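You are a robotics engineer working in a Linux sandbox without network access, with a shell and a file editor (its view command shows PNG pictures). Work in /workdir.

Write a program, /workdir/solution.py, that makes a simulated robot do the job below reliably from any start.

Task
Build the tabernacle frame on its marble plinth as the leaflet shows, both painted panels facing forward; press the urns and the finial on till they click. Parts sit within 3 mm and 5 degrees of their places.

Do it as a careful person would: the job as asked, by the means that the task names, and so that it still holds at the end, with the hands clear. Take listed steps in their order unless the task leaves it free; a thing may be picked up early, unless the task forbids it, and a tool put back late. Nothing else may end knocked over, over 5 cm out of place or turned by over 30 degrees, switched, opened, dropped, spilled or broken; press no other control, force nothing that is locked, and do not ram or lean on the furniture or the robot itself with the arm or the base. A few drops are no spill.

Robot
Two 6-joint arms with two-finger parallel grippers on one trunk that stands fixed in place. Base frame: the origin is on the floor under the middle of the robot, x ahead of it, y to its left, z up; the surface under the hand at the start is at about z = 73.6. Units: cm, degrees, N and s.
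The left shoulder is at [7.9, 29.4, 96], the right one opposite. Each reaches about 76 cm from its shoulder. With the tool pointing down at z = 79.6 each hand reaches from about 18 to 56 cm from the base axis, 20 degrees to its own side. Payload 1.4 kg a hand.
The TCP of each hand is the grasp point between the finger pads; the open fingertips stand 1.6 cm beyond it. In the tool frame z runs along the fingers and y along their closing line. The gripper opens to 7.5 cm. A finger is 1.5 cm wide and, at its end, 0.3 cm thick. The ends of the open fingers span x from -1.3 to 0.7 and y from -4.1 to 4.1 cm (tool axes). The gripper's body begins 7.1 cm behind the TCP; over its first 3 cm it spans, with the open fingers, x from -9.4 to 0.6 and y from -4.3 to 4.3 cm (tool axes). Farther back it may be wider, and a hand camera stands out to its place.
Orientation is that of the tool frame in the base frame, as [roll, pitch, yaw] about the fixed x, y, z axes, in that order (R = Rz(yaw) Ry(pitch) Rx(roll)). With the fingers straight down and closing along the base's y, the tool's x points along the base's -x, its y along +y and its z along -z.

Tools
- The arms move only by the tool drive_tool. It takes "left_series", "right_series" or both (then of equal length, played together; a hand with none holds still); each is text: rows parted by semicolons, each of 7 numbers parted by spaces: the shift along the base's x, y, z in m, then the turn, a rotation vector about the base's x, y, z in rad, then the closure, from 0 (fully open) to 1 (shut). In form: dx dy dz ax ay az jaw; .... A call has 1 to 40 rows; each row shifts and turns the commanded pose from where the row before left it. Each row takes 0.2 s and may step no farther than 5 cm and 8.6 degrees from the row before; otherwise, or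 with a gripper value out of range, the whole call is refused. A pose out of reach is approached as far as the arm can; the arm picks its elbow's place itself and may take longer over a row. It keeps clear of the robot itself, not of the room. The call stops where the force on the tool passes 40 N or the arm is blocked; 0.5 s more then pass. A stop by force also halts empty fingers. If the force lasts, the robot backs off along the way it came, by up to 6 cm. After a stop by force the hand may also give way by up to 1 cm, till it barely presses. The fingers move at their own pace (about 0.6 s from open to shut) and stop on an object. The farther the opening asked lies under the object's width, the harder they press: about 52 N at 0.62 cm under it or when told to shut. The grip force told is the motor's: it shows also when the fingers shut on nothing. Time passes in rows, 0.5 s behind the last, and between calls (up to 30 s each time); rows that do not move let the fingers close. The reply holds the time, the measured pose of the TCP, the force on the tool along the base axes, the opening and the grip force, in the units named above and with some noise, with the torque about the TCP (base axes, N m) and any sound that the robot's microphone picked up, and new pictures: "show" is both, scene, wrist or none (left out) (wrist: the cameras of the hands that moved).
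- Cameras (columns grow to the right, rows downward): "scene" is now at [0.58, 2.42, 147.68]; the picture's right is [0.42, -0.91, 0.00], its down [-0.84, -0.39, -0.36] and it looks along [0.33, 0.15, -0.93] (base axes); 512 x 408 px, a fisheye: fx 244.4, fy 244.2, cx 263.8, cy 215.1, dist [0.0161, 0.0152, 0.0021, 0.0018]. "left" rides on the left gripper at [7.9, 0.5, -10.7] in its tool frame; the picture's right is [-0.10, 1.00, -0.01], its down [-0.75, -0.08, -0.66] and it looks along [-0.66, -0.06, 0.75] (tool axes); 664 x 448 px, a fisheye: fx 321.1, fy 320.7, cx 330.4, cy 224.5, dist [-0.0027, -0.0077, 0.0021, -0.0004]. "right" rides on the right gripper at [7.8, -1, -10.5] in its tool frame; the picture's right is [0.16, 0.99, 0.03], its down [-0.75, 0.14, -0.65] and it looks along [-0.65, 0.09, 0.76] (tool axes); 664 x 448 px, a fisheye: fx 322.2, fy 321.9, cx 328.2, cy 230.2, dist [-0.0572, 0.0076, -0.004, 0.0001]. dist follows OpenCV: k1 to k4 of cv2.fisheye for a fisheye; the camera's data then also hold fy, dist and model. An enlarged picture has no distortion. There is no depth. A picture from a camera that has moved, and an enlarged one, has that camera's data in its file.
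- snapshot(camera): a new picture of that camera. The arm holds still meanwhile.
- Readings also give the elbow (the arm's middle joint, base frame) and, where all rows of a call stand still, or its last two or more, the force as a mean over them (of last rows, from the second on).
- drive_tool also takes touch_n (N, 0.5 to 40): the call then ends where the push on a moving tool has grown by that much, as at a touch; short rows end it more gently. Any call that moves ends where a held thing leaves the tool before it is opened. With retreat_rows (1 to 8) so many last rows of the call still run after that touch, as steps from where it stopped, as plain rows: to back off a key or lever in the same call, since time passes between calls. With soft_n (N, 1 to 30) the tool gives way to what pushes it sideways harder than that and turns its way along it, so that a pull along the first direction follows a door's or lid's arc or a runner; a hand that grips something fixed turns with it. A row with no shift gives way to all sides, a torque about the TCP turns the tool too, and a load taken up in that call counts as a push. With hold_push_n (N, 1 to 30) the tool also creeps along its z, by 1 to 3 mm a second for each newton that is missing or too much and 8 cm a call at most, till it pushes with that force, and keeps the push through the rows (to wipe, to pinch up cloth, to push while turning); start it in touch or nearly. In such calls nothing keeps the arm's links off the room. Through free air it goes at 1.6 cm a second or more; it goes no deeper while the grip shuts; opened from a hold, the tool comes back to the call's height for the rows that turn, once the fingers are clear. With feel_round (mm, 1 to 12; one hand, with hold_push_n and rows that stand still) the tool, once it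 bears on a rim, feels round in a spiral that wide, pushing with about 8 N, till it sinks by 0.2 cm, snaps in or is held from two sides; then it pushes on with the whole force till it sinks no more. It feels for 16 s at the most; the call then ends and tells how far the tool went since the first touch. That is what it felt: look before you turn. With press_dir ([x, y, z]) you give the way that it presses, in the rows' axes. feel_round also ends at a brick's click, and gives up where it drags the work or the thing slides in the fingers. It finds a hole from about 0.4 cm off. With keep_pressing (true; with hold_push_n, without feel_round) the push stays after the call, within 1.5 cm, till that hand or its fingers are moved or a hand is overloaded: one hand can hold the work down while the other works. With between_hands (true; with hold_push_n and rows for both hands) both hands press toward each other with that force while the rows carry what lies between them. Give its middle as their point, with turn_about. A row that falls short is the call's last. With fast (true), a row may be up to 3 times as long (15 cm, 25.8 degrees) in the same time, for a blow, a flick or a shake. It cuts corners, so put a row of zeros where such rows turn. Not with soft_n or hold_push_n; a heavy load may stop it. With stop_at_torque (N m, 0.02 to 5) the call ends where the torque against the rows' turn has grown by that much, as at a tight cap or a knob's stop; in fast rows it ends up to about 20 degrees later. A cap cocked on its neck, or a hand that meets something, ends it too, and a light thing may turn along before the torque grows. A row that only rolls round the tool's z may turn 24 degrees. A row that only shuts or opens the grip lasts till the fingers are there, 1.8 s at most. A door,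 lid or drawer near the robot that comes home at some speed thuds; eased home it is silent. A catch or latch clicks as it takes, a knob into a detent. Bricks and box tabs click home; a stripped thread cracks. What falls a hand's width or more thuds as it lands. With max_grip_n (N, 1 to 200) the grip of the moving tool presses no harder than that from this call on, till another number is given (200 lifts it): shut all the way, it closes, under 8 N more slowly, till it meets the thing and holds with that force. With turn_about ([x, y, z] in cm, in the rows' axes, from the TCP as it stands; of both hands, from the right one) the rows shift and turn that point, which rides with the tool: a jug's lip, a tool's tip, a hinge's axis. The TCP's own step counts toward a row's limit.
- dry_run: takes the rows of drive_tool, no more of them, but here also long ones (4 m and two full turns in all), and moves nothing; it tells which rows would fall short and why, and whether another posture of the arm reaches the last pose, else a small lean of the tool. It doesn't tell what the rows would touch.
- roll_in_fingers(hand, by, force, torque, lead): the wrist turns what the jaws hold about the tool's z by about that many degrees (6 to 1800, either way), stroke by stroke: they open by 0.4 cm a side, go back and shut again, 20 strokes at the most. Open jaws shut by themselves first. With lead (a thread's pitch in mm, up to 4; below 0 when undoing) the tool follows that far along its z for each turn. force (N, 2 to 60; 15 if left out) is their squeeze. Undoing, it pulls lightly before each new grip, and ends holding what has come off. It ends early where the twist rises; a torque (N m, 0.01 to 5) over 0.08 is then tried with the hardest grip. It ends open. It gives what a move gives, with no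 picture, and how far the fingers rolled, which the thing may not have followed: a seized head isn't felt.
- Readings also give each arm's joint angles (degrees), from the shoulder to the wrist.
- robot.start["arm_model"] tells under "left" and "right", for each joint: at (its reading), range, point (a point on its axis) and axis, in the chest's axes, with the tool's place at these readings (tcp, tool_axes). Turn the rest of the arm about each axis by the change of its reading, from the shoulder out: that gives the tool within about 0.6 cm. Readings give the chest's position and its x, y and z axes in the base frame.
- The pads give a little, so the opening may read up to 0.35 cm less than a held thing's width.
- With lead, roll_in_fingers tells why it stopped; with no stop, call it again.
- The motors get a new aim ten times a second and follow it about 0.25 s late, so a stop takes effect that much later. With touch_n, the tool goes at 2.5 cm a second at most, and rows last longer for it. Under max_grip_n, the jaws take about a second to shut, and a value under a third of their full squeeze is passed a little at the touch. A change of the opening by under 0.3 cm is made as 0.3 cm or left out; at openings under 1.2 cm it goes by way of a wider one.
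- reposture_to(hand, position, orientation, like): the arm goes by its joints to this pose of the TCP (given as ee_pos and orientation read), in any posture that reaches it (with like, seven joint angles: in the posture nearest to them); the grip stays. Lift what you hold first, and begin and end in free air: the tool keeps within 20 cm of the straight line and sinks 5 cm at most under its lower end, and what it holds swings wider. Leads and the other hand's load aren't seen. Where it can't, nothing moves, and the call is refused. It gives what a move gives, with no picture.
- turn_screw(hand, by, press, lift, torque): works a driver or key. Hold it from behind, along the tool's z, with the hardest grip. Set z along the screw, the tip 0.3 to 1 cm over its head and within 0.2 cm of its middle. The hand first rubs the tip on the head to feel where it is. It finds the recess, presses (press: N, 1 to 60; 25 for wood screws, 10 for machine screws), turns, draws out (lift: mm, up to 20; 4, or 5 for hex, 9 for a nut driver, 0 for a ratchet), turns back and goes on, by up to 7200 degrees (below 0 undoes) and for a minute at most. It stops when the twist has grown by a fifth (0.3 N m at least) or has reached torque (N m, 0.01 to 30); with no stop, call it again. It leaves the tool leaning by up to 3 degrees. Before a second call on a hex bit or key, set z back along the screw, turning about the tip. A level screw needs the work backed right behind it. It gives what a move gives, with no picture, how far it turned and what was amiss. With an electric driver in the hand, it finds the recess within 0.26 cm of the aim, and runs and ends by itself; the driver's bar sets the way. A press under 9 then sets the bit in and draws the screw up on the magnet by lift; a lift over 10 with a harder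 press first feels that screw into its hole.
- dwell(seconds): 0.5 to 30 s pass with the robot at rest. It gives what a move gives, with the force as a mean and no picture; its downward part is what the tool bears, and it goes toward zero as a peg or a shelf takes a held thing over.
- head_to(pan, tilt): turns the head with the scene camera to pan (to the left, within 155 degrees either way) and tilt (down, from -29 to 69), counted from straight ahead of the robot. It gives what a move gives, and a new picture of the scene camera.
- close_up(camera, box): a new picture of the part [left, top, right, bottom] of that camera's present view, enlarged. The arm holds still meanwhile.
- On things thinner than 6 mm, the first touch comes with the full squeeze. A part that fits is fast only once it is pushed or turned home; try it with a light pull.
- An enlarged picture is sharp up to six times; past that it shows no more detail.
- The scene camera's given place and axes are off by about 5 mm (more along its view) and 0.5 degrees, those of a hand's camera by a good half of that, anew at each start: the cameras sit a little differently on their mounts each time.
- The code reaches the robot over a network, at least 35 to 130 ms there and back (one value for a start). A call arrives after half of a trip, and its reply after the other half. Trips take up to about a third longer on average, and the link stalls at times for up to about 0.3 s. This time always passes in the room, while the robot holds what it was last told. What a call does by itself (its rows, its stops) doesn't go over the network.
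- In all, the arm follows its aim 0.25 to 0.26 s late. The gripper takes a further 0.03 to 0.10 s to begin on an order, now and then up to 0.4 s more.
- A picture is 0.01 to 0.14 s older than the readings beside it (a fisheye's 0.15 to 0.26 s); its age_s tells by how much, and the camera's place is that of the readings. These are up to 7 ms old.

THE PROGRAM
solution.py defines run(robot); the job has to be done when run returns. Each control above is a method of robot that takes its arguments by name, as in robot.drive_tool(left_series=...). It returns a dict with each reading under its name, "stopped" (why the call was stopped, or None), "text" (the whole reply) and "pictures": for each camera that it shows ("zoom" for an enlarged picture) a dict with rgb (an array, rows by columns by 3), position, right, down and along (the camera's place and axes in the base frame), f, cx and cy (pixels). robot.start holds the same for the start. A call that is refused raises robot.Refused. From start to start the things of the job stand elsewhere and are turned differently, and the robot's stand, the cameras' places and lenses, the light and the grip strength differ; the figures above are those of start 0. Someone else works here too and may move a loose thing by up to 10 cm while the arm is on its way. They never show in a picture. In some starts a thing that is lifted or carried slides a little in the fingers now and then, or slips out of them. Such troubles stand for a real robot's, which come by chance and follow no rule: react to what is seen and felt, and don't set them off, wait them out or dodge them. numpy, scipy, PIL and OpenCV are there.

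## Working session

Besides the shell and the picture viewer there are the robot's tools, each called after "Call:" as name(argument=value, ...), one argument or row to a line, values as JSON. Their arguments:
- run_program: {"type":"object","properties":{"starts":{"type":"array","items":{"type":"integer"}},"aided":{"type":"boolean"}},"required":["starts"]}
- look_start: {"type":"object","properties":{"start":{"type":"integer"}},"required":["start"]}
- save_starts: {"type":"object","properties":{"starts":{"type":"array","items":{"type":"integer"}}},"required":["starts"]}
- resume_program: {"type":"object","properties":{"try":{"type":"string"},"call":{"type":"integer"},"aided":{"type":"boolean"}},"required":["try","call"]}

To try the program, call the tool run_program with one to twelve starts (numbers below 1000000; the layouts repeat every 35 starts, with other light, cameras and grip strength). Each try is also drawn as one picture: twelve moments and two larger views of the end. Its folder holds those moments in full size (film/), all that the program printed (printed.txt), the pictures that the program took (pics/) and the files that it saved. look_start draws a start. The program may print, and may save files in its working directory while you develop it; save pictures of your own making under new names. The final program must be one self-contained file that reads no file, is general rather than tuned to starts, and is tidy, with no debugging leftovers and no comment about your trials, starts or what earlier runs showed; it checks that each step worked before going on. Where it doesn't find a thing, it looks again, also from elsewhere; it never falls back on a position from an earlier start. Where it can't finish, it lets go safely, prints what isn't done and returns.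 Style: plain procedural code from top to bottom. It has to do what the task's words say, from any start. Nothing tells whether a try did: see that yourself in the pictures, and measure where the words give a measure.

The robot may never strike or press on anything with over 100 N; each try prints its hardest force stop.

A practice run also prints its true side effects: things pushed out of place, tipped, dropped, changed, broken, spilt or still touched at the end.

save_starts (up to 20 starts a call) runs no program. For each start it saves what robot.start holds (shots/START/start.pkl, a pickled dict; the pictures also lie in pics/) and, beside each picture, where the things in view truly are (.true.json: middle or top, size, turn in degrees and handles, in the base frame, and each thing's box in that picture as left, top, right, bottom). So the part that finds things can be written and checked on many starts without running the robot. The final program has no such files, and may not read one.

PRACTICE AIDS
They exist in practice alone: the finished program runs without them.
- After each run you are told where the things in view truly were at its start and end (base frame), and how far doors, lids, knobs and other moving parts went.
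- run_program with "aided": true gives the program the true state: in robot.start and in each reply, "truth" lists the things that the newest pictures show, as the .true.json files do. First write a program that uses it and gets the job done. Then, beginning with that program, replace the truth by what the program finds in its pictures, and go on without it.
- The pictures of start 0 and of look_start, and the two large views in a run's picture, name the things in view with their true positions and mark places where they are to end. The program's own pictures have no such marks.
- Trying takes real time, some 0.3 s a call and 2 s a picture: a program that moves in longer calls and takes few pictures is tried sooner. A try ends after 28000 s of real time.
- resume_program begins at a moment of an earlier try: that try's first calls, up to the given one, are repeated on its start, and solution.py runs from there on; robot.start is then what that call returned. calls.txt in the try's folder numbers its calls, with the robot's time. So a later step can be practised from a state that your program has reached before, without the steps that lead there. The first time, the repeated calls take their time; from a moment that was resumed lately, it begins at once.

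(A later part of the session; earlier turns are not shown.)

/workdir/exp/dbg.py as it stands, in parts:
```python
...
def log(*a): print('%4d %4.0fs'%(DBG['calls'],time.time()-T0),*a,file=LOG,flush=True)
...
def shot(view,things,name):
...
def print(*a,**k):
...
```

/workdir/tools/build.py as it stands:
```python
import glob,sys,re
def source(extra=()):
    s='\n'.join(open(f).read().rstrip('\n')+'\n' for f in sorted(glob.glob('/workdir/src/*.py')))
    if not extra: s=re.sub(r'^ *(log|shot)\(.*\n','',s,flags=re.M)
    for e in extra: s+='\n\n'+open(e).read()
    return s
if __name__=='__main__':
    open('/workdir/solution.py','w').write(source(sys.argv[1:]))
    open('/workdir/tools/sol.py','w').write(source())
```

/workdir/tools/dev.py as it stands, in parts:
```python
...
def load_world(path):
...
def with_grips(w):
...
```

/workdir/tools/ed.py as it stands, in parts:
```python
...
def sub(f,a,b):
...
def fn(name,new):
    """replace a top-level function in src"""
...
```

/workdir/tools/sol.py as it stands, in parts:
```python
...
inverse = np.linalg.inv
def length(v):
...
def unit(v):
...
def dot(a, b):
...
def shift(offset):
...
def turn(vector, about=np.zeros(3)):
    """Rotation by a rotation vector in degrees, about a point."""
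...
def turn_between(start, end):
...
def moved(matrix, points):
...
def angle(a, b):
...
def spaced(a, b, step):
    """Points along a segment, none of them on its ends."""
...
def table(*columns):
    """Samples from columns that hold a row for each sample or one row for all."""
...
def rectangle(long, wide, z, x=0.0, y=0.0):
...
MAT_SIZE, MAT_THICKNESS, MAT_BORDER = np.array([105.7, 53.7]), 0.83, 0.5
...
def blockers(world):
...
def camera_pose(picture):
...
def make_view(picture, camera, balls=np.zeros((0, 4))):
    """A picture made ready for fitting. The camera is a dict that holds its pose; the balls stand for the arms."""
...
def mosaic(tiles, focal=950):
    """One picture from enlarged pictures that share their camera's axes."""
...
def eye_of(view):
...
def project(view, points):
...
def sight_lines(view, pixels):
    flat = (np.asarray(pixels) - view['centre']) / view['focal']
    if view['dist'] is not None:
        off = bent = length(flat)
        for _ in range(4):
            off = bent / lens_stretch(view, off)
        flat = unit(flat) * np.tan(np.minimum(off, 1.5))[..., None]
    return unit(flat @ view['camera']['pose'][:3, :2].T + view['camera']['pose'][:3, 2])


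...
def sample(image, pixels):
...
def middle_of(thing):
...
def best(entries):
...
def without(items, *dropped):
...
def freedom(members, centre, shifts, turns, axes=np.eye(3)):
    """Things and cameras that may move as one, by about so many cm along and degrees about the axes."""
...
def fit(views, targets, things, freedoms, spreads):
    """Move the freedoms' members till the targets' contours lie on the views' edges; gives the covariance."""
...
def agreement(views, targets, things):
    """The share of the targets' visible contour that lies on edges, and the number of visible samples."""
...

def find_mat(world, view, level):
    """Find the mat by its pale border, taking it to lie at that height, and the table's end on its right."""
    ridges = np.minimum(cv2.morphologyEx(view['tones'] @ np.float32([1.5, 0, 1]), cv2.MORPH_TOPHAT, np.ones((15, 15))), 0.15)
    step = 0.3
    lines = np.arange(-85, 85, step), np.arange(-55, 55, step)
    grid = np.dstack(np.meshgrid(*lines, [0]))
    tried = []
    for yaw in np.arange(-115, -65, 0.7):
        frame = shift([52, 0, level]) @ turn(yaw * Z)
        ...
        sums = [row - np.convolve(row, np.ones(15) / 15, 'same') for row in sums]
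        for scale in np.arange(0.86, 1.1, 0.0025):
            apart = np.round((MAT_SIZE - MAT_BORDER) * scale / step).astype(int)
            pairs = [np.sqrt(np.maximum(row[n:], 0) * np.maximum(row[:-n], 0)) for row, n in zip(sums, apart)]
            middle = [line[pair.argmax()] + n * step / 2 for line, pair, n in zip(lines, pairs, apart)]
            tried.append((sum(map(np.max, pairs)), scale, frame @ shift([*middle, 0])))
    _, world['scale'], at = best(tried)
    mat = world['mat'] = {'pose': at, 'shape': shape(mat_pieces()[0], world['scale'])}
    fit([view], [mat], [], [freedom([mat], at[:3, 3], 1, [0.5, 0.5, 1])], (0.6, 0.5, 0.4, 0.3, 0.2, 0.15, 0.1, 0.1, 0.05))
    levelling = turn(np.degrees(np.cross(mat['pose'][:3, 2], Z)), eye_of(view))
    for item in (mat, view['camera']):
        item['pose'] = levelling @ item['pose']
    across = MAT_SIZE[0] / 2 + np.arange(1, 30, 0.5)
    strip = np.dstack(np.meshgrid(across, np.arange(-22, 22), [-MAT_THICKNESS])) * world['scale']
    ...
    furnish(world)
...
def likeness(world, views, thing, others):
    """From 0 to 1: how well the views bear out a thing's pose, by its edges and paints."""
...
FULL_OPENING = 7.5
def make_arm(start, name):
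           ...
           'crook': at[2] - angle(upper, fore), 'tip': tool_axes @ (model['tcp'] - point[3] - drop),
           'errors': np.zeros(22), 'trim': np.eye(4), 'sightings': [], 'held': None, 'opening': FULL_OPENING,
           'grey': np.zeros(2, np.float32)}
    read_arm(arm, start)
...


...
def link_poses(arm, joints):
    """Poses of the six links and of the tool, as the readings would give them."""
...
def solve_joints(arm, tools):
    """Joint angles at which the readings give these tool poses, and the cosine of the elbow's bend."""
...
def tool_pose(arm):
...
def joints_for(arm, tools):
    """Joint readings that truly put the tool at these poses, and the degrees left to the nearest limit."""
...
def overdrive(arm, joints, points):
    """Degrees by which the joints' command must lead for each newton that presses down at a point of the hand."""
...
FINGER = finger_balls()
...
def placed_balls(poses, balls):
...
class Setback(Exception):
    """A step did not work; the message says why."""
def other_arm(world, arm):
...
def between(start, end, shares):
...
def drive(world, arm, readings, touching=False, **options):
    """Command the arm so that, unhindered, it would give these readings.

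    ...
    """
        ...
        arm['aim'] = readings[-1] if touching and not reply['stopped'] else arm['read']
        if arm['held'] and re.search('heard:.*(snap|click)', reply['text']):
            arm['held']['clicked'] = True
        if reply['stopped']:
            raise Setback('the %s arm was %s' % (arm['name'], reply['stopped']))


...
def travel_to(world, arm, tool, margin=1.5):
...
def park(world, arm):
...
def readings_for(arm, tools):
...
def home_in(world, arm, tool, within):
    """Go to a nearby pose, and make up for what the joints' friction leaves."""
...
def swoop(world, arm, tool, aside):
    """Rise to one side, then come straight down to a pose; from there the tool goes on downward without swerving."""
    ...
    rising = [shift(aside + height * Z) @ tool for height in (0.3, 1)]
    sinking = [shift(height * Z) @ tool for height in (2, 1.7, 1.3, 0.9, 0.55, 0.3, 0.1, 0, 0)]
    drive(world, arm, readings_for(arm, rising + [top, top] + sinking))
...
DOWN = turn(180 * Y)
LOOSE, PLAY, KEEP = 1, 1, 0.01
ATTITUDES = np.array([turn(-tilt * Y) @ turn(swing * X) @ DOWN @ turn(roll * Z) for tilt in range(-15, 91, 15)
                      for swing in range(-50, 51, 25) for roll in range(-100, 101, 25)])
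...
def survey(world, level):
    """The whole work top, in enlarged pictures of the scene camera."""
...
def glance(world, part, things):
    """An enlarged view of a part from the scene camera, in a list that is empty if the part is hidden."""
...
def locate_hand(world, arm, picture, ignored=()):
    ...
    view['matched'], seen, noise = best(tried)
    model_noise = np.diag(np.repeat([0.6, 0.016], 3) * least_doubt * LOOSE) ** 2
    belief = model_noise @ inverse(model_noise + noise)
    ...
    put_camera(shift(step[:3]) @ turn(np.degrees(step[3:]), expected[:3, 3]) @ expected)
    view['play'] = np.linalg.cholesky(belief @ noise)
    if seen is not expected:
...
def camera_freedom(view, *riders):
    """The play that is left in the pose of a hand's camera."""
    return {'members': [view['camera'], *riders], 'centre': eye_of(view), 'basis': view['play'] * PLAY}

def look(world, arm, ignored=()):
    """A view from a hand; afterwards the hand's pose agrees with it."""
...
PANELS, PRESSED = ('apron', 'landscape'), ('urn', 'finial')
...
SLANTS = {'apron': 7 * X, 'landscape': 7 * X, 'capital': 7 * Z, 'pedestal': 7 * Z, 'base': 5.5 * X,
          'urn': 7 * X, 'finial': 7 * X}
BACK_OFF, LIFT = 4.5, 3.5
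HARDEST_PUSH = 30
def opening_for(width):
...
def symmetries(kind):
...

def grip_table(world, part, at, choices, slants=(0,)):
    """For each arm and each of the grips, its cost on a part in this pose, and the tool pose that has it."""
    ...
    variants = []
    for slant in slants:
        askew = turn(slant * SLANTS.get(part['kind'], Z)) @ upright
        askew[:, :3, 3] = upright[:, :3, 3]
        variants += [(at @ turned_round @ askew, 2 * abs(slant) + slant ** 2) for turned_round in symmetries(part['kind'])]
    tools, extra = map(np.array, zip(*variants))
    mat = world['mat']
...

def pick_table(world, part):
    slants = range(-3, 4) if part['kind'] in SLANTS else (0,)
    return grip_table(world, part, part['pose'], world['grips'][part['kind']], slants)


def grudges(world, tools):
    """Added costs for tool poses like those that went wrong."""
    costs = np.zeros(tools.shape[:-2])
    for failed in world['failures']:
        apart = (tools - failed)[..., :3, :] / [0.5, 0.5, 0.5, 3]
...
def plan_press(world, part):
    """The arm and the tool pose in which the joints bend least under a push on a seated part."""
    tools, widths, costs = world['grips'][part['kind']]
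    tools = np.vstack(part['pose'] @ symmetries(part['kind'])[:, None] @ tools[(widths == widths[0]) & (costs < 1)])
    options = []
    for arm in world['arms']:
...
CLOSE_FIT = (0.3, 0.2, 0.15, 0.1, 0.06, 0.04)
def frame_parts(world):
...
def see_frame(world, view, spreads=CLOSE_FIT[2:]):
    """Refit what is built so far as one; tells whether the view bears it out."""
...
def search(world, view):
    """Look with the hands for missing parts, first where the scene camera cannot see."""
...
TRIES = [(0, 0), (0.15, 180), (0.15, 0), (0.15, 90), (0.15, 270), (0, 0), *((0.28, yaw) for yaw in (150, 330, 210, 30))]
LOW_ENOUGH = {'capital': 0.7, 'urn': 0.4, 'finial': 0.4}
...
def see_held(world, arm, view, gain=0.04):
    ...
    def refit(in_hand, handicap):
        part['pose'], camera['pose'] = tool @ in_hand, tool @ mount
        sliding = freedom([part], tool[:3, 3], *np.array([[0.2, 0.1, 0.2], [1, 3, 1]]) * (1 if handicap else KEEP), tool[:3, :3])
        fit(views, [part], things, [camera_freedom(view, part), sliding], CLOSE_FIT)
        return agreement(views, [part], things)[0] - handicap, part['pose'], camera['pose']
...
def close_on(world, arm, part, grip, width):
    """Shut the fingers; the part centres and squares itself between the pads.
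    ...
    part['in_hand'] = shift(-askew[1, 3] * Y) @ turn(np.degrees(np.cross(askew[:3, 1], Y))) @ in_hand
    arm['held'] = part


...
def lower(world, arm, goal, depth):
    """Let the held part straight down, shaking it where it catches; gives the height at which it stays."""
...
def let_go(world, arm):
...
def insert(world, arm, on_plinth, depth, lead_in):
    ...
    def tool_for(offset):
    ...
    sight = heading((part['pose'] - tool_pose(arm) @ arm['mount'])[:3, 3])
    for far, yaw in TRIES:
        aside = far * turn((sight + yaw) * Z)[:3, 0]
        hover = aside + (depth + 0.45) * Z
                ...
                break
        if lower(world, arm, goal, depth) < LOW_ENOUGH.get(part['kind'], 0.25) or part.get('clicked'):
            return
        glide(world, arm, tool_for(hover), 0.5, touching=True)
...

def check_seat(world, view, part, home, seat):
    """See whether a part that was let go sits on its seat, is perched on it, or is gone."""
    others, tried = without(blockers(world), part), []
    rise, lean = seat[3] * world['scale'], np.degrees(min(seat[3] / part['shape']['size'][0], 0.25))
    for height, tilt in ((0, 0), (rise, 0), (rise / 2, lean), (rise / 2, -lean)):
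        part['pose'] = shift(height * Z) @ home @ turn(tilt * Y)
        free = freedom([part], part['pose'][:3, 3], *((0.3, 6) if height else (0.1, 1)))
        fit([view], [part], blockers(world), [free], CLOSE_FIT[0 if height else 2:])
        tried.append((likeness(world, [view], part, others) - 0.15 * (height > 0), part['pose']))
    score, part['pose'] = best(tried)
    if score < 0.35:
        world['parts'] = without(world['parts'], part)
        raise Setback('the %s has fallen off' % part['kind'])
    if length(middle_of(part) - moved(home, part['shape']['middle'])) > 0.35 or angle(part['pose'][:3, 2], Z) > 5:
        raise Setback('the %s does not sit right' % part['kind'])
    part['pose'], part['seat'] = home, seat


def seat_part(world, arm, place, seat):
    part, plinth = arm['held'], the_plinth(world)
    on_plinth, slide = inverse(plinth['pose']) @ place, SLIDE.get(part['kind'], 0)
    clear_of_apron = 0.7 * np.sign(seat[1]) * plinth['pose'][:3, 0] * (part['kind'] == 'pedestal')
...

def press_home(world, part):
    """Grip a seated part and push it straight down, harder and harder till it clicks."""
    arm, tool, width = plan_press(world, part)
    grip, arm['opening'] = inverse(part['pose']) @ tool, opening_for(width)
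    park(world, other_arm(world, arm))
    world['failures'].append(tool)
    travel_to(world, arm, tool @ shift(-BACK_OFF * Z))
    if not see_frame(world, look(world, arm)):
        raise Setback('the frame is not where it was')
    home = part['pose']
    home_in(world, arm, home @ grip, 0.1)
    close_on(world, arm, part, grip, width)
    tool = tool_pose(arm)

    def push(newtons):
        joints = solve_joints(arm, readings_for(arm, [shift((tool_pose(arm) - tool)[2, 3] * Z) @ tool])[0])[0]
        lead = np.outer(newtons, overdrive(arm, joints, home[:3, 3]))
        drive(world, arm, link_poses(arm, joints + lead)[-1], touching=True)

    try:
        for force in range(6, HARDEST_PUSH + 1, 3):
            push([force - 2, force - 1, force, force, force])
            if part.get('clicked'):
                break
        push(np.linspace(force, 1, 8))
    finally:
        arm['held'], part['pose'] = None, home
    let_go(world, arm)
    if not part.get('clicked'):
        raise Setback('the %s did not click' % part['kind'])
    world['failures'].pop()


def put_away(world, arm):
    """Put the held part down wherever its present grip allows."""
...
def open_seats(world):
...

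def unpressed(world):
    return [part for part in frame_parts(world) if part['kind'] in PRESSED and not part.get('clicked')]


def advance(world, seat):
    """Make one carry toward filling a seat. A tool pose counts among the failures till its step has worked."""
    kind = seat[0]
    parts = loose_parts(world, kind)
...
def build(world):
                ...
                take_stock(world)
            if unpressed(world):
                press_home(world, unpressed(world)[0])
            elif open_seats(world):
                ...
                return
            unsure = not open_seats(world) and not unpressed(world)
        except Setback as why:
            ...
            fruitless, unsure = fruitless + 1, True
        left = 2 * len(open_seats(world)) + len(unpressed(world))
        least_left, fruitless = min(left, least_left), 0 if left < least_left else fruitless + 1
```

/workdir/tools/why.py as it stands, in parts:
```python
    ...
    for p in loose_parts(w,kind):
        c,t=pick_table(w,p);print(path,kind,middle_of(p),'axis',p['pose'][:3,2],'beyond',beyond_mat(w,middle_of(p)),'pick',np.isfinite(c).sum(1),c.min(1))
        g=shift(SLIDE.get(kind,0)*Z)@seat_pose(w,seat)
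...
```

View /workdir/v/a.png

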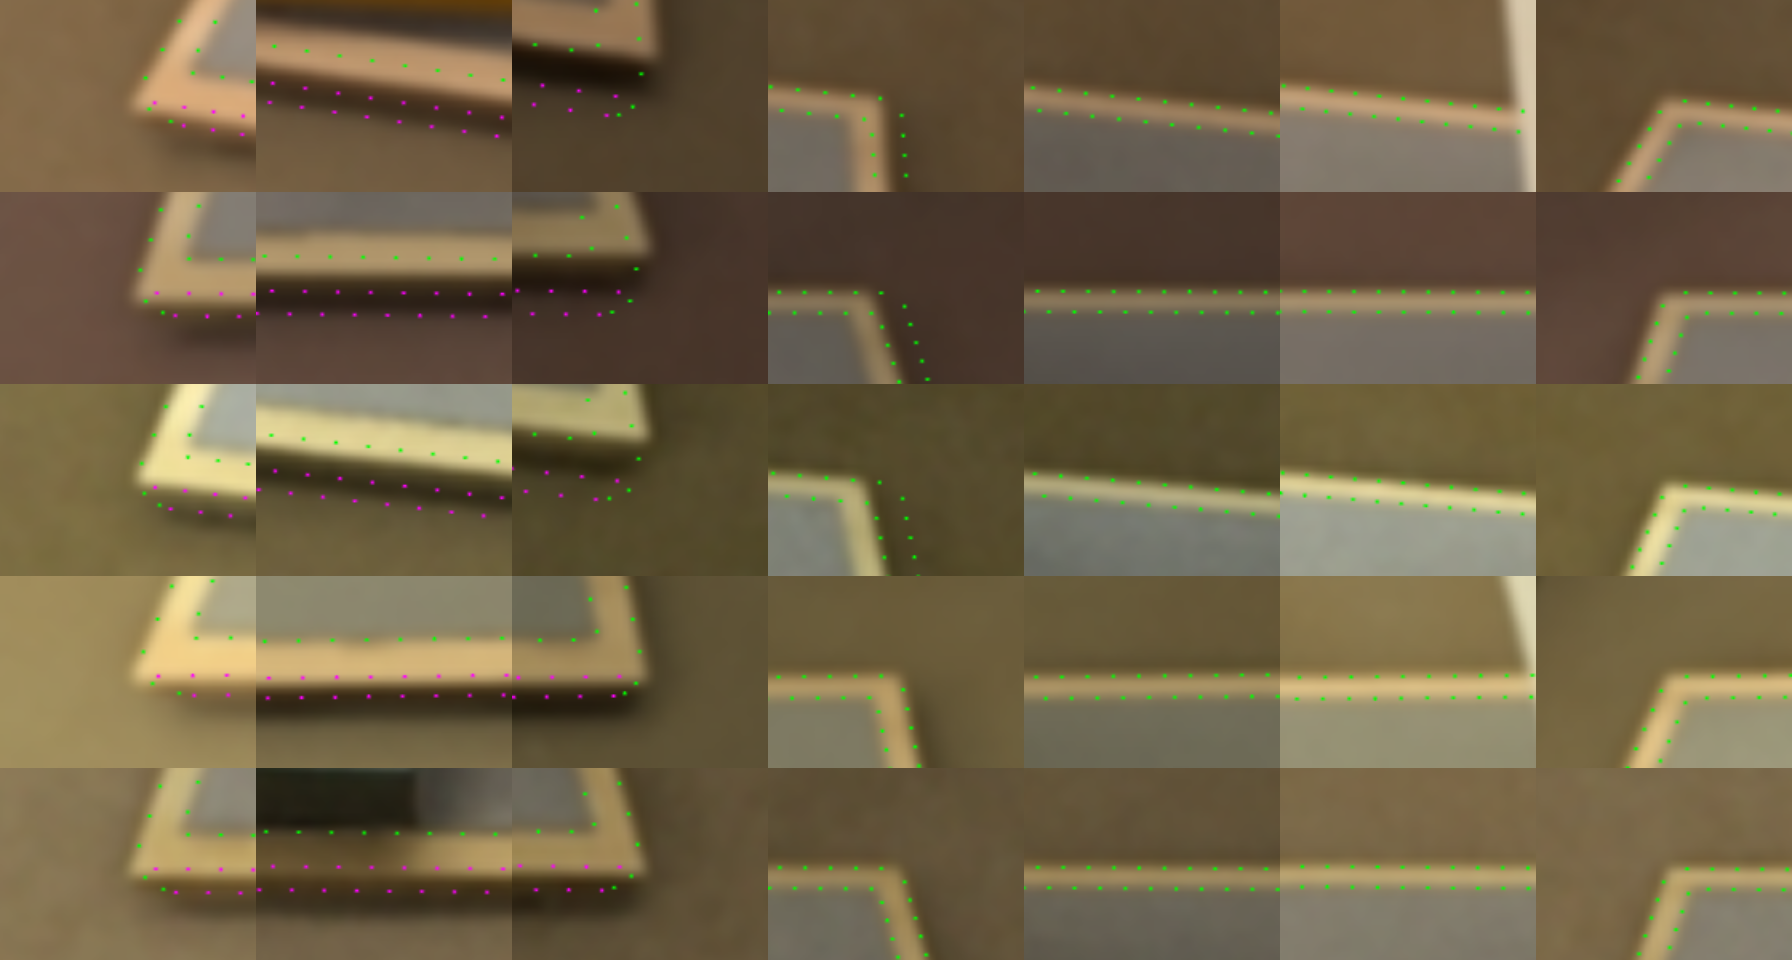

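```bash
cd /workdir/tools && python - <<'E'
from ed import *
sub('50',"""    fit([view], [mat], [], [freedom([mat], at[:3, 3], 1, [0.5, 0.5, 1])], (0.6, 0.5, 0.4, 0.3, 0.2, 0.15, 0.1, 0.1, 0.05))
""","""    for reach in (2.5, 1):
        mat['pose'] = fit_border(view, ridges, mat['pose'], world['scale'], reach)
    fit([view], [mat], [], [freedom([mat], at[:3, 3], 1, [0.5, 0.5, 1])], (0.1, 0.1, 0.07, 0.05))
""")
sub('50',"def find_mat(",'''def fit_border(view, ridges, at, scale, reach):
    """The mat's pose in which the middle of its border runs along the brightest ridges within reach."""
    corners = rectangle(*(MAT_SIZE - MAT_BORDER) * scale, 0)
    line = np.vstack([table(spaced(a, b, 1), np.cross(unit(b - a), Z)) for a, b in zip(corners, np.roll(corners, -1, 0))])
    pixels = project(view, moved(at, line[:, None, :3] + np.arange(-reach, reach, 0.05)[:, None] * line[:, None, 3:]))
    crests = ndimage.gaussian_filter(sample(ridges, pixels), (1, 4)).argmax(1)
    sights = sight_lines(view, pixels[np.arange(len(line)), crests])

    def misses(change):
        to_mat = inverse(at @ shift(change[:3]) @ turn(change[3:]))
        eye, ways = moved(to_mat, eye_of(view)), sights @ to_mat[:3, :3].T
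        return dot(eye - ways * eye[2] / ways[:, 2:] - line[:, :3], line[:, 3:])

    change = least_squares(misses, np.zeros(6), loss='cauchy', f_scale=reach / 10).x
    return at @ shift(change[:3]) @ turn(change[3:])


def find_mat(''')
E
cat > t1.py <<'E'
from dev import *
seen=set()
for f in sorted(glob.glob('/workdir/runs/0*/survey.pkl'))[::-1]:
    s=int(f.split('/')[-2][9:])
    if s in seen: continue
    seen.add(s);h,tiles=pickle.load(open(f,'rb'))
    w=dict(scene={'pose':camera_pose(tiles[0]),'grey':np.zeros(2,np.float32)},parts=[]);v=make_view(mosaic(tiles),w['scene'])
    find_mat(w,v,74.5);r=dict(w['racks']);fit([v],[r],[r],[freedom([r],middle_of(r),[.5,.5,.001],.01)],(.25,.2,.15,.1,.07,.05))
    print(s,'%.2f'%agreement([v],[w['mat']],w['fixtures'])[0],(r['pose']-w['racks']['pose'])[:2,3],'%.2f'%length(turn_between(camera_pose(tiles[0]),w['scene']['pose'])),end=' | ')
E
python t1.py
```

```text
9 0.89 [-0.03 -0.  ] 0.42 | 8 0.91 [ 0. -0.] 0.66 | 42 0.91 [-0.01  0.03] 0.14 | 14 0.92 [-0.05 -0.02] 0.33 | 13 0.92 [-0.03  0.01] 0.61 | 12 0.91 [-0.05 -0.01] 0.47 | 11 0.90 [-0.05  0.01] 0.30 | 10 0.91 [-0.02  0.01] 0.49 | 7 0.90 [-0.03  0.01] 0.88 | 6 0.91 [-0.03  0.03] 0.68 | 4 0.92 [-0.01 -0.  ] 0.40 | 2 0.88 [-0.01 -0.02] 0.16 | 5 0.93 [-0.01 -0.01] 0.30 | 3 0.91 [-0.02 -0.01] 0.15 | 0 0.93 [-0.06  0.03] 0.18 | 29 0.87 [-0.01  0.01] 0.40 | 1 0.94 [ 0.01 -0.  ] 0.12 | 34 0.99 [-0. -0.] 0.34 | 28 0.91 [0.01 0.03] 0.34 | 27 0.87 [-0.01  0.03] 0.43 | 23 0.92 [-0. -0.] 0.52 | 21 0.88 [-0.02 -0.02] 0.41 | 20 0.86 [-0.01 -0.  ] 0.36 | 
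```

```bash
cd /workdir/tools; cat > hov.py <<'E'
import glob,re,sys,numpy as np
np.set_printoptions(precision=2,suppress=True)
vec=lambda t:[np.array(x.split(),float) for x in re.findall(r'\[([^\]]*)\]',t)]
P={};F=[]
for d in sum([glob.glob('/workdir/runs/%s_start*'%a) for a in sys.argv[1:]],[]):
    seq=[];first=True
    for l in open(d+'/log.txt'):
        t=l[11:].strip()
        if t.startswith('hov'):
            v=vec(t);seq.append(np.r_[v[1],v[2]])
            if len(seq)>1: P.setdefault(len(seq),[]).append(seq[-2:])
            if first: F.append(seq[0]);first=False
        elif t.startswith(('low','==')): seq=[];first=first or t[0]=='='
print('first',len(F),np.median(np.abs(F),0))
for k,p in sorted(P.items()):
    p=np.array(p);p=p[np.abs(p[:,:,:3]).max((1,2))<.6];print(k,len(p),(p[:,0]*p[:,1]).sum(0)/(p[:,0]**2).sum(0),p[:,0].std(0),p[:,1].std(0))
E
python hov.py 031
```

```text
first 109 [0.05 0.05 0.08 0.1  0.1  0.1 ]
2 62 [-0.29 -0.24 -0.45 -0.34 -0.14 -0.46] [0.14 0.12 0.17 0.32 0.37 0.23] [0.09 0.08 0.13 0.28 0.22 0.22]
3 33 [-0.5  -0.46 -0.37 -0.32 -0.52 -0.6 ] [0.11 0.1  0.15 0.32 0.25 0.25] [0.1  0.09 0.16 0.28 0.27 0.24]
4 18 [-0.39 -0.31 -0.67 -0.71 -0.95 -0.38] [0.12 0.12 0.21 0.3  0.33 0.26] [0.14 0.11 0.17 0.29 0.43 0.19]
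```

```bash
cd /workdir/tools && python - <<'E'
from ed import *
sub('70',"LOOSE, PLAY, KEEP = 1, 1, 0.01\n","")
sub('70'," * least_doubt * LOOSE)"," * least_doubt)")
sub('70',"view['play'] * PLAY","view['play']")
sub('85',"""        sliding = freedom([part], tool[:3, 3], *np.array([[0.2, 0.1, 0.2], [1, 3, 1]]) * (1 if handicap else KEEP), tool[:3, :3])
        fit(views, [part], things, [camera_freedom(view, part), sliding], CLOSE_FIT)""","""        sliding = [freedom([part], tool[:3, 3], [0.2, 0.1, 0.2], [1, 3, 1], tool[:3, :3])] if handicap else []
        fit(views, [part], things, [camera_freedom(view, part)] + sliding, CLOSE_FIT)""")
sub('65',"""    sinking = [shift(height * Z) @ tool for height in (2, 1.7, 1.3, 0.9, 0.55, 0.3, 0.1, 0, 0)]""",
"""    sinking = [shift(height * Z + np.clip(height - 0.45, 0, 0.8) * aside) @ tool
               for height in (2, 1.7, 1.3, 0.9, 0.55, 0.3, 0.1, 0, 0)]""")
sub('65',"""        if arm['held'] and re.search('heard:.*(snap|click)', reply['text']):
            arm['held']['clicked'] = True
""","""        sound = re.search('heard:.*(snap|click|pop)', reply['text'])
        if sound and arm['pressed']:
            arm['pressed']['clicked'] = sound[1] != 'pop'
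""")
sub('60',"'held': None, 'opening': FULL_OPENING,\n           'grey'","'held': None, 'pressed': None,\n           'opening': FULL_OPENING, 'grey'")
sub('85',"    arm['held'] = part\n","    arm['held'], arm['pressed'] = part, part if part['kind'] in PRESSED else None\n")
sub('85',"""    for far, yaw in TRIES:
""","""    for count, (far, yaw) in enumerate(TRIES):
""")
sub('85',"""        for _ in range(4):
            swoop(world, arm, tool_for(hover), lead_in)""","""        for share in (1, 0.7, 0.5, 0.5):
            swoop(world, arm, between(tool_pose(arm), tool_for(hover), [share])[0], lead_in)""")
sub('85',"""        if lower(world, arm, goal, depth) < LOW_ENOUGH.get(part['kind'], 0.25) or part.get('clicked'):
""","""        low_enough = max(LOW_ENOUGH.get(part['kind'], 0.27), min(0.27 + 0.1 * count, depth - 0.35, 0.6))
        if lower(world, arm, goal, depth) < low_enough or part.get('clicked'):
""")
fn('check_seat','''def check_seat(world, view, part, home, seat):
    """See whether a part that was let go sits on its seat, is perched on it, or is gone."""
    part['pose'], eye, things, tried = home, view['camera']['pose'], blockers(world), []
    views = [view] + glance(world, part, things)
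    rise, lean = seat[3] * world['scale'], np.degrees(min(seat[3] / part['shape']['size'][0], 0.25))
    for height, tilt in ((0, 0), (rise, 0), (rise / 2, lean), (rise / 2, -lean)):
        part['pose'], view['camera']['pose'] = shift(height * Z) @ home @ turn(tilt * Y), eye
        free = freedom([part], part['pose'][:3, 3], *((0.3, 6) if height else ([0.06, 0.06, 0.04], 1)))
        fit(views, [part], things, [free, camera_freedom(view)], CLOSE_FIT[0 if height else 1:])
        tried.append((likeness(world, views, part, without(things, part)) - 0.15 * (height > 0), part['pose']))
    score, part['pose'] = best(tried)
    log('   seen', np.array([t[0] for t in tried]), middle_of(part) - middle_of(dict(part, pose=home)), turn_between(home, part['pose']), len(views))
    shot(views, world['parts'], 'after')
    if agreement(views, [part], things)[1] > 5 * part['shape']['radius']:
        if score < 0.35:
            world['parts'] = without(world['parts'], part)
            raise Setback('the %s has fallen off' % part['kind'])
        if length(middle_of(part) - moved(home, part['shape']['middle'])) > 0.4 or angle(part['pose'][:3, 2], Z) > 5:
            raise Setback('the %s does not sit right' % part['kind'])
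    part['pose'], part['seat'] = home, seat
''')
fn('press_home','''def press_home(world, part):
    """Grip a seated part and push it straight down, harder and harder till it clicks."""
    part['presses'] = part.get('presses', 0) + 1
    arm, tool, width = plan_press(world, part)
    grip, arm['opening'] = inverse(part['pose']) @ tool, opening_for(width)
    park(world, other_arm(world, arm))
    world['failures'].append(tool)
    travel_to(world, arm, tool @ shift(-BACK_OFF * Z))
    if not see_frame(world, look(world, arm)):
        raise Setback('the frame is not where it was')
    home = part['pose']
    home_in(world, arm, home @ grip, 0.15)
    close_on(world, arm, part, grip, width)
    tool = tool_pose(arm)

    def push(newtons, sunk, touching):
        joints = solve_joints(arm, readings_for(arm, [shift(-depth * Z) @ tool for depth in sunk]))[0]
        lead = np.array(newtons)[:, None] * overdrive(arm, joints, home[:3, 3])
        drive(world, arm, link_poses(arm, joints + lead)[-1], touching)

    try:
        for force in range(6, HARDEST_PUSH + 1, 3):
            push([force - 2, force - 1, force, force, force], [(tool - tool_pose(arm))[2, 3]], True)
            log('    press', force, (part['pose'] - home)[:3, 3], turn_between(tool, tool_pose(arm)).round(1), arm['force'].round(1))
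            if part.get('clicked'):
                break
        push(np.linspace(force, 0.5, 10), np.linspace((tool - tool_pose(arm))[2, 3], 0.1, 10), False)
    finally:
        arm['held'], part['pose'] = None, home
    let_go(world, arm)
    if not part.get('clicked'):
        raise Setback('the %s has not clicked on' % part['kind'])
    world['failures'].pop()
''')
sub('80',"""    tools, widths, costs = world['grips'][part['kind']]
    tools = np.vstack(part['pose'] @ symmetries(part['kind'])[:, None] @ tools[(widths == widths[0]) & (costs < 1)])
""","""    tools, widths, _ = world['grips'][part['kind']]
    lowest = (placed_balls(tools, FINGER) @ [0, 0, 1, -1]).min(1)
    tools = tools[(widths == widths[0]) & (lowest > 0.65) & (lowest < 1.4)]
    tools = np.vstack(part['pose'] @ symmetries(part['kind'])[:, None] @ tools)
""")
sub('80',"def grip_table(world, part, at, choices, slants=(0,)):","def grip_table(world, part, at, choices, slants=(0,), offsets=(0,)):")
sub('80',"""    for slant in slants:
        askew = turn(slant * SLANTS.get(part['kind'], Z)) @ upright
        askew[:, :3, 3] = upright[:, :3, 3]
        variants += [(at @ turned_round @ askew, 2 * abs(slant) + slant ** 2) for turned_round in symmetries(part['kind'])]
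""","""    for slant, offset in itertools.product(slants, offsets):
        askew = turn(slant * SLANTS.get(part['kind'], Z)) @ upright
        askew[:, :3, 3] = upright[:, :3, 3] + offset * askew[:, :3, 1]
        variants += [(at @ turned_round @ askew, 2 * abs(slant) + slant ** 2 + 10 * abs(offset))
                     for turned_round in symmetries(part['kind'])]
""")
fn('pick_table','''def pick_table(world, part):
    """The grip table of a part where it lies; in a tight spot the fingers may also come down off centre."""
    slants = range(-3, 4) if part['kind'] in SLANTS else (0,)
    for offsets in ((0,), (-0.4, 0, 0.4)):
        costs, tools = grip_table(world, part, part['pose'], world['grips'][part['kind']], slants, offsets)
        if costs.min() < 6:
            break
    return costs, tools
''')
fn('unpressed','''def unpressed(world):
    return [part for part in frame_parts(world) if part['kind'] in PRESSED and not part.get('clicked')]


def to_press(world):
    return [part for part in unpressed(world) if part.get('presses', 0) < 4]
''')
sub('90',"""            if unpressed(world):
                press_home(world, unpressed(world)[0])""","""            if to_press(world):
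                press_home(world, to_press(world)[0])""")
sub('90',"unsure = not open_seats(world) and not unpressed(world)","unsure = not open_seats(world) and not to_press(world)")
sub('90',"+ len(unpressed(world))","+ len(to_press(world))")
E
time python why.py 031_start14/w0485:finial 031_start14/w0039:finial; cat > t1.py <<'E'
from dev import *
for f in ['031_start8/w0772','031_start42/w0707']:
    w=with_grips(load_world(f));p=unpressed(w)[0];a,t,wd=plan_press(w,p);print(a['name'],joints_for(a,t),(inverse(p['pose'])@t)[:3,2:].T,(placed_balls(inverse(p['pose'])@t,FINGER)@[0,0,1,-1]).min())
t,wd,_=w['grips']['finial'];lo=(placed_balls(t,FINGER)@[0,0,1,-1]).min(1);print(sorted(np.round(np.degrees(np.arctan2(t[:,0,2],-t[:,2,2]))[(lo>.65)&(wd==wd[0])]).astype(int).tolist()))
E
python t1.py
```

```text
031_start14/w0485 finial [24.59 15.   75.33] axis [-0.66 -0.75  0.07] beyond [-41.21   1.85] pick [4 4] [15.67 17.58]
  goal [41.59 19.71 99.63] [35 17] [1.47 2.55] both [35.42   inf]
  near []
031_start14/w0039 finial [24.59 15.   75.33] axis [-0.66 -0.75  0.07] beyond [-41.21   1.85] pick [8 5] [ 9.07 17.58]
  goal [41.57 19.69 99.63] [36 17] [1.06 2.28] both [33.79   inf]
  near [('base', False, array([28.2, 21.7, 76.4]))]
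left (array([31.12, 29.42, 58.92, 60.03, 94.42, 13.15]), array(27.97)) [[ 0.35 -0.35 -0.87]
 [-0.44  0.44  2.44]] 0.744060996901883
left (array([ 41.28,  35.12,  57.34,  52.49, 115.09,  34.53]), array(35.51)) [[ 0.45 -0.45 -0.77]
 [-0.57  0.57  2.29]] 0.6931017561488091
[-30, -20, -10, 0, 10, 20, 30, 40, 50, 60, 70, 80]
real	0m1.859s
user	0m2.469s
sys	0m0.201s
```

```bash
cd /workdir && wc -l src/*.py && cat exp/e3.py exp/dbg.py
```

```text
    16 src/00_head.py
    61 src/10_geom.py
   113 src/20_shapes.py
   124 src/25_kit.py
   210 src/30_camera.py
    95 src/40_fit.py
   225 src/50_find.py
   146 src/60_arm.py
    68 src/62_body.py
   239 src/65_move.py
   161 src/70_look.py
   247 src/80_plan.py
   168 src/82_stock.py
   277 src/85_skill.py
    70 src/90_run.py
  2220 total
RESUME=None
def run(robot):
    if RESUME: w=restore(robot,RESUME)
    else:
        w={'robot':Spy(robot),'arms':[make_arm(robot.start,n) for n in('left','right')],'parts':[],'ghosts':[],'failures':[],'rearward':X,'chance':np.random.default_rng(0)};DBG['world']=w
        get_bearings(w)
    build(w);log('open',open_seats(w))
    dump(w,'w%04d'%DBG['calls'])
# ---- development hooks (not part of the final program)
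import pickle,time,traceback
np.set_printoptions(precision=2,suppress=True,linewidth=200)
LOG=open('log.txt','w');T0=time.time();DBG={'calls':0,'truth':None,'t':0,'world':None}
def log(*a): print('%4d %4.0fs'%(DBG['calls'],time.time()-T0),*a,file=LOG,flush=True)
class Spy:
    def __init__(s,r): s.r=r;s.start=r.start;s.Refused=r.Refused
    def __getattr__(s,n):
        f=getattr(s.r,n)
        def g(**k):
            o=f(**k);DBG['calls']+=1
            if o.get('truth'): DBG['truth']=o['truth']
            if n=='head_to': DBG['truth0']=o.get('truth');DBG['head']=o
            if n=='drive_tool':
                ex=[l for l in o['text'].split('\n') if l and not l.startswith(('t:','left_','right_','chest','head','left joints allow','right joints allow','truth','stops so far'))]
                DBG['text']=[l[:150] for l in o['text'].split('\n') if 'joints allow' in l] if DBG.get('verbose') else ''
                if ex or o['stopped']: log('   !',o['stopped'],[e[:200] for e in ex])
            return o
        return g
def dump(world,name):
    w={k:v for k,v in world.items() if k not in('robot','grips','shapes','fixtures','racks','easel','room','table')};w['overview']={k:v for k,v in w['overview'].items() if k not in('rgb','tones')}
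    ps=w['parts']+[w['mat']];sh=[p.pop('shape') for p in ps]
    pickle.dump((w,DBG.get('truth0') if name[0]=='w' else DBG['truth'],DBG['calls']),open(name+'.pkl','wb'))
    for p,s in zip(ps,sh): p['shape']=s
_locate_hand=locate_hand
def locate_hand(world,arm,picture,ignored=()):
    DBG['world']=world
    if 'grips' in world: dump(world,'k%04d'%DBG['calls'])
    arm['trim']=np.eye(4);q=solve_joints(arm,camera_pose(picture)@inverse(arm['mount']))[0];E=true_links(arm,q)[-1]@true_mount(arm)
    v=_locate_hand(world,arm,picture,ignored)
    log('  look',arm['name'],q.round(),'m%.2f'%v['matched'],'d%.2f a%.2f'%(length(eye_of(v)-E[:3,3]),length(turn_between(E,v['camera']['pose']))))
    return v
_mosaic=mosaic
def mosaic(tiles,*k):
    if 'tiles' not in DBG: DBG['tiles']=1;pickle.dump((DBG['head'],tiles),open('survey.pkl','wb'))
    return _mosaic(tiles,*k)
def restore(robot,path):
    w,DBG['truth0'],DBG['calls']=pickle.load(open('/workdir/runs/'+path+'.pkl','rb'))
    w['robot']=Spy(robot);w.setdefault('ghosts',[]);w.setdefault('failures',[]);furnish(w);w['grips']={k:grips(k,w['shapes'][k],w['scale']) for k in PINCHES};DBG['world']=w;DBG['tiles']=1
    for a in w['arms']: read_arm(a,robot.start);a['aim']=a['read']
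    return w
def shot(view,things,name):
    if isinstance(view,list): return [shot(v,things,name+'_s'*k) for k,v in enumerate(view)]
    im=np.ascontiguousarray(np.clip(view['rgb']-30,0,255).astype(np.uint8)[...,::-1])
    for t in things:
        p,_,w,_=seen_contour(view,t,blockers(DBG['world']))
        for u,k in zip(project(view,p),w): cv2.circle(im,tuple(np.round(u*8).astype(int)),4,(0,255,0) if k>.5 else (255,0,255),-1,cv2.LINE_AA,3)
    cv2.imwrite('o%04d_%s.jpg'%(DBG['calls'],name),im[::-1,::-1] if view['dist'] is not None else im)
_see_held=see_held
def see_held(world,arm,view,*a):
    p=arm['held'];h=p['in_hand'];m=-1
    try: m=_see_held(world,arm,view,*a)
    finally: d=p['in_hand']@inverse(h);log('  held',p['kind'],'m%.2f'%m,d[:3,3],turn_between(np.eye(4),d),'w',arm['width'])
    return m
def truth_of(kind):
    return [(t['centre'],t['yaw'],t['tilt'],t['foot_top_z']) for t in DBG['truth'] or [] if kind in t['name']]
_pick_up=pick_up
def pick_up(w,mv):
    log('==',mv['part']['kind'],'%.0f'%mv['cost'],mv['arm']['name'],mv['final'],'w%.1f tilt %.0f %.0f'%(mv['width'],angle(mv['tool'][:3,2],-Z),angle((mv['place']@mv['grip'])[:3,2],-Z)));return _pick_up(w,mv)
_advance=advance
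def advance(w,seat):
    dump(w,'w%04d'%DBG['calls']);log('dump',seat[0]);return _advance(w,seat)
import builtins
def print(*a,**k):
    if 'file' not in k: log('>>',*a)
    else: builtins.print(*a,**k)
_find_parts=find_parts
def find_parts(w,view):
    n=len(w['parts']);m=missing_kinds(w);_find_parts(w,view)
    log('  find',m if len(m)<6 else len(m),[(p['kind'],round(float(p['score']),2),round(angle(p['pose'][:3,2],Z))) for p in w['parts'][n:]][-6:],'missing',missing_kinds(w));shot(view,w['parts'],'find')
_press_home=press_home
def press_home(w,p):
    dump(w,'w%04d'%DBG['calls']);log('dump press',p['kind']);return _press_home(w,p)
_drive=drive
def drive(w,arm,readings,touching=False,**o):
    a0=arm['aim']
    try: return _drive(w,arm,readings,touching,**o)
    finally: log('      d',arm['name'][0],'T' if touching else 'F',len(readings),(readings[-1]-a0)[:3,3],'miss',(arm['read']-readings[-1])[:3,3],'%.1f'%length(turn_between(readings[-1],arm['read'])),arm['force'].round(),arm['joints'].round(),DBG.get('text',''))
```

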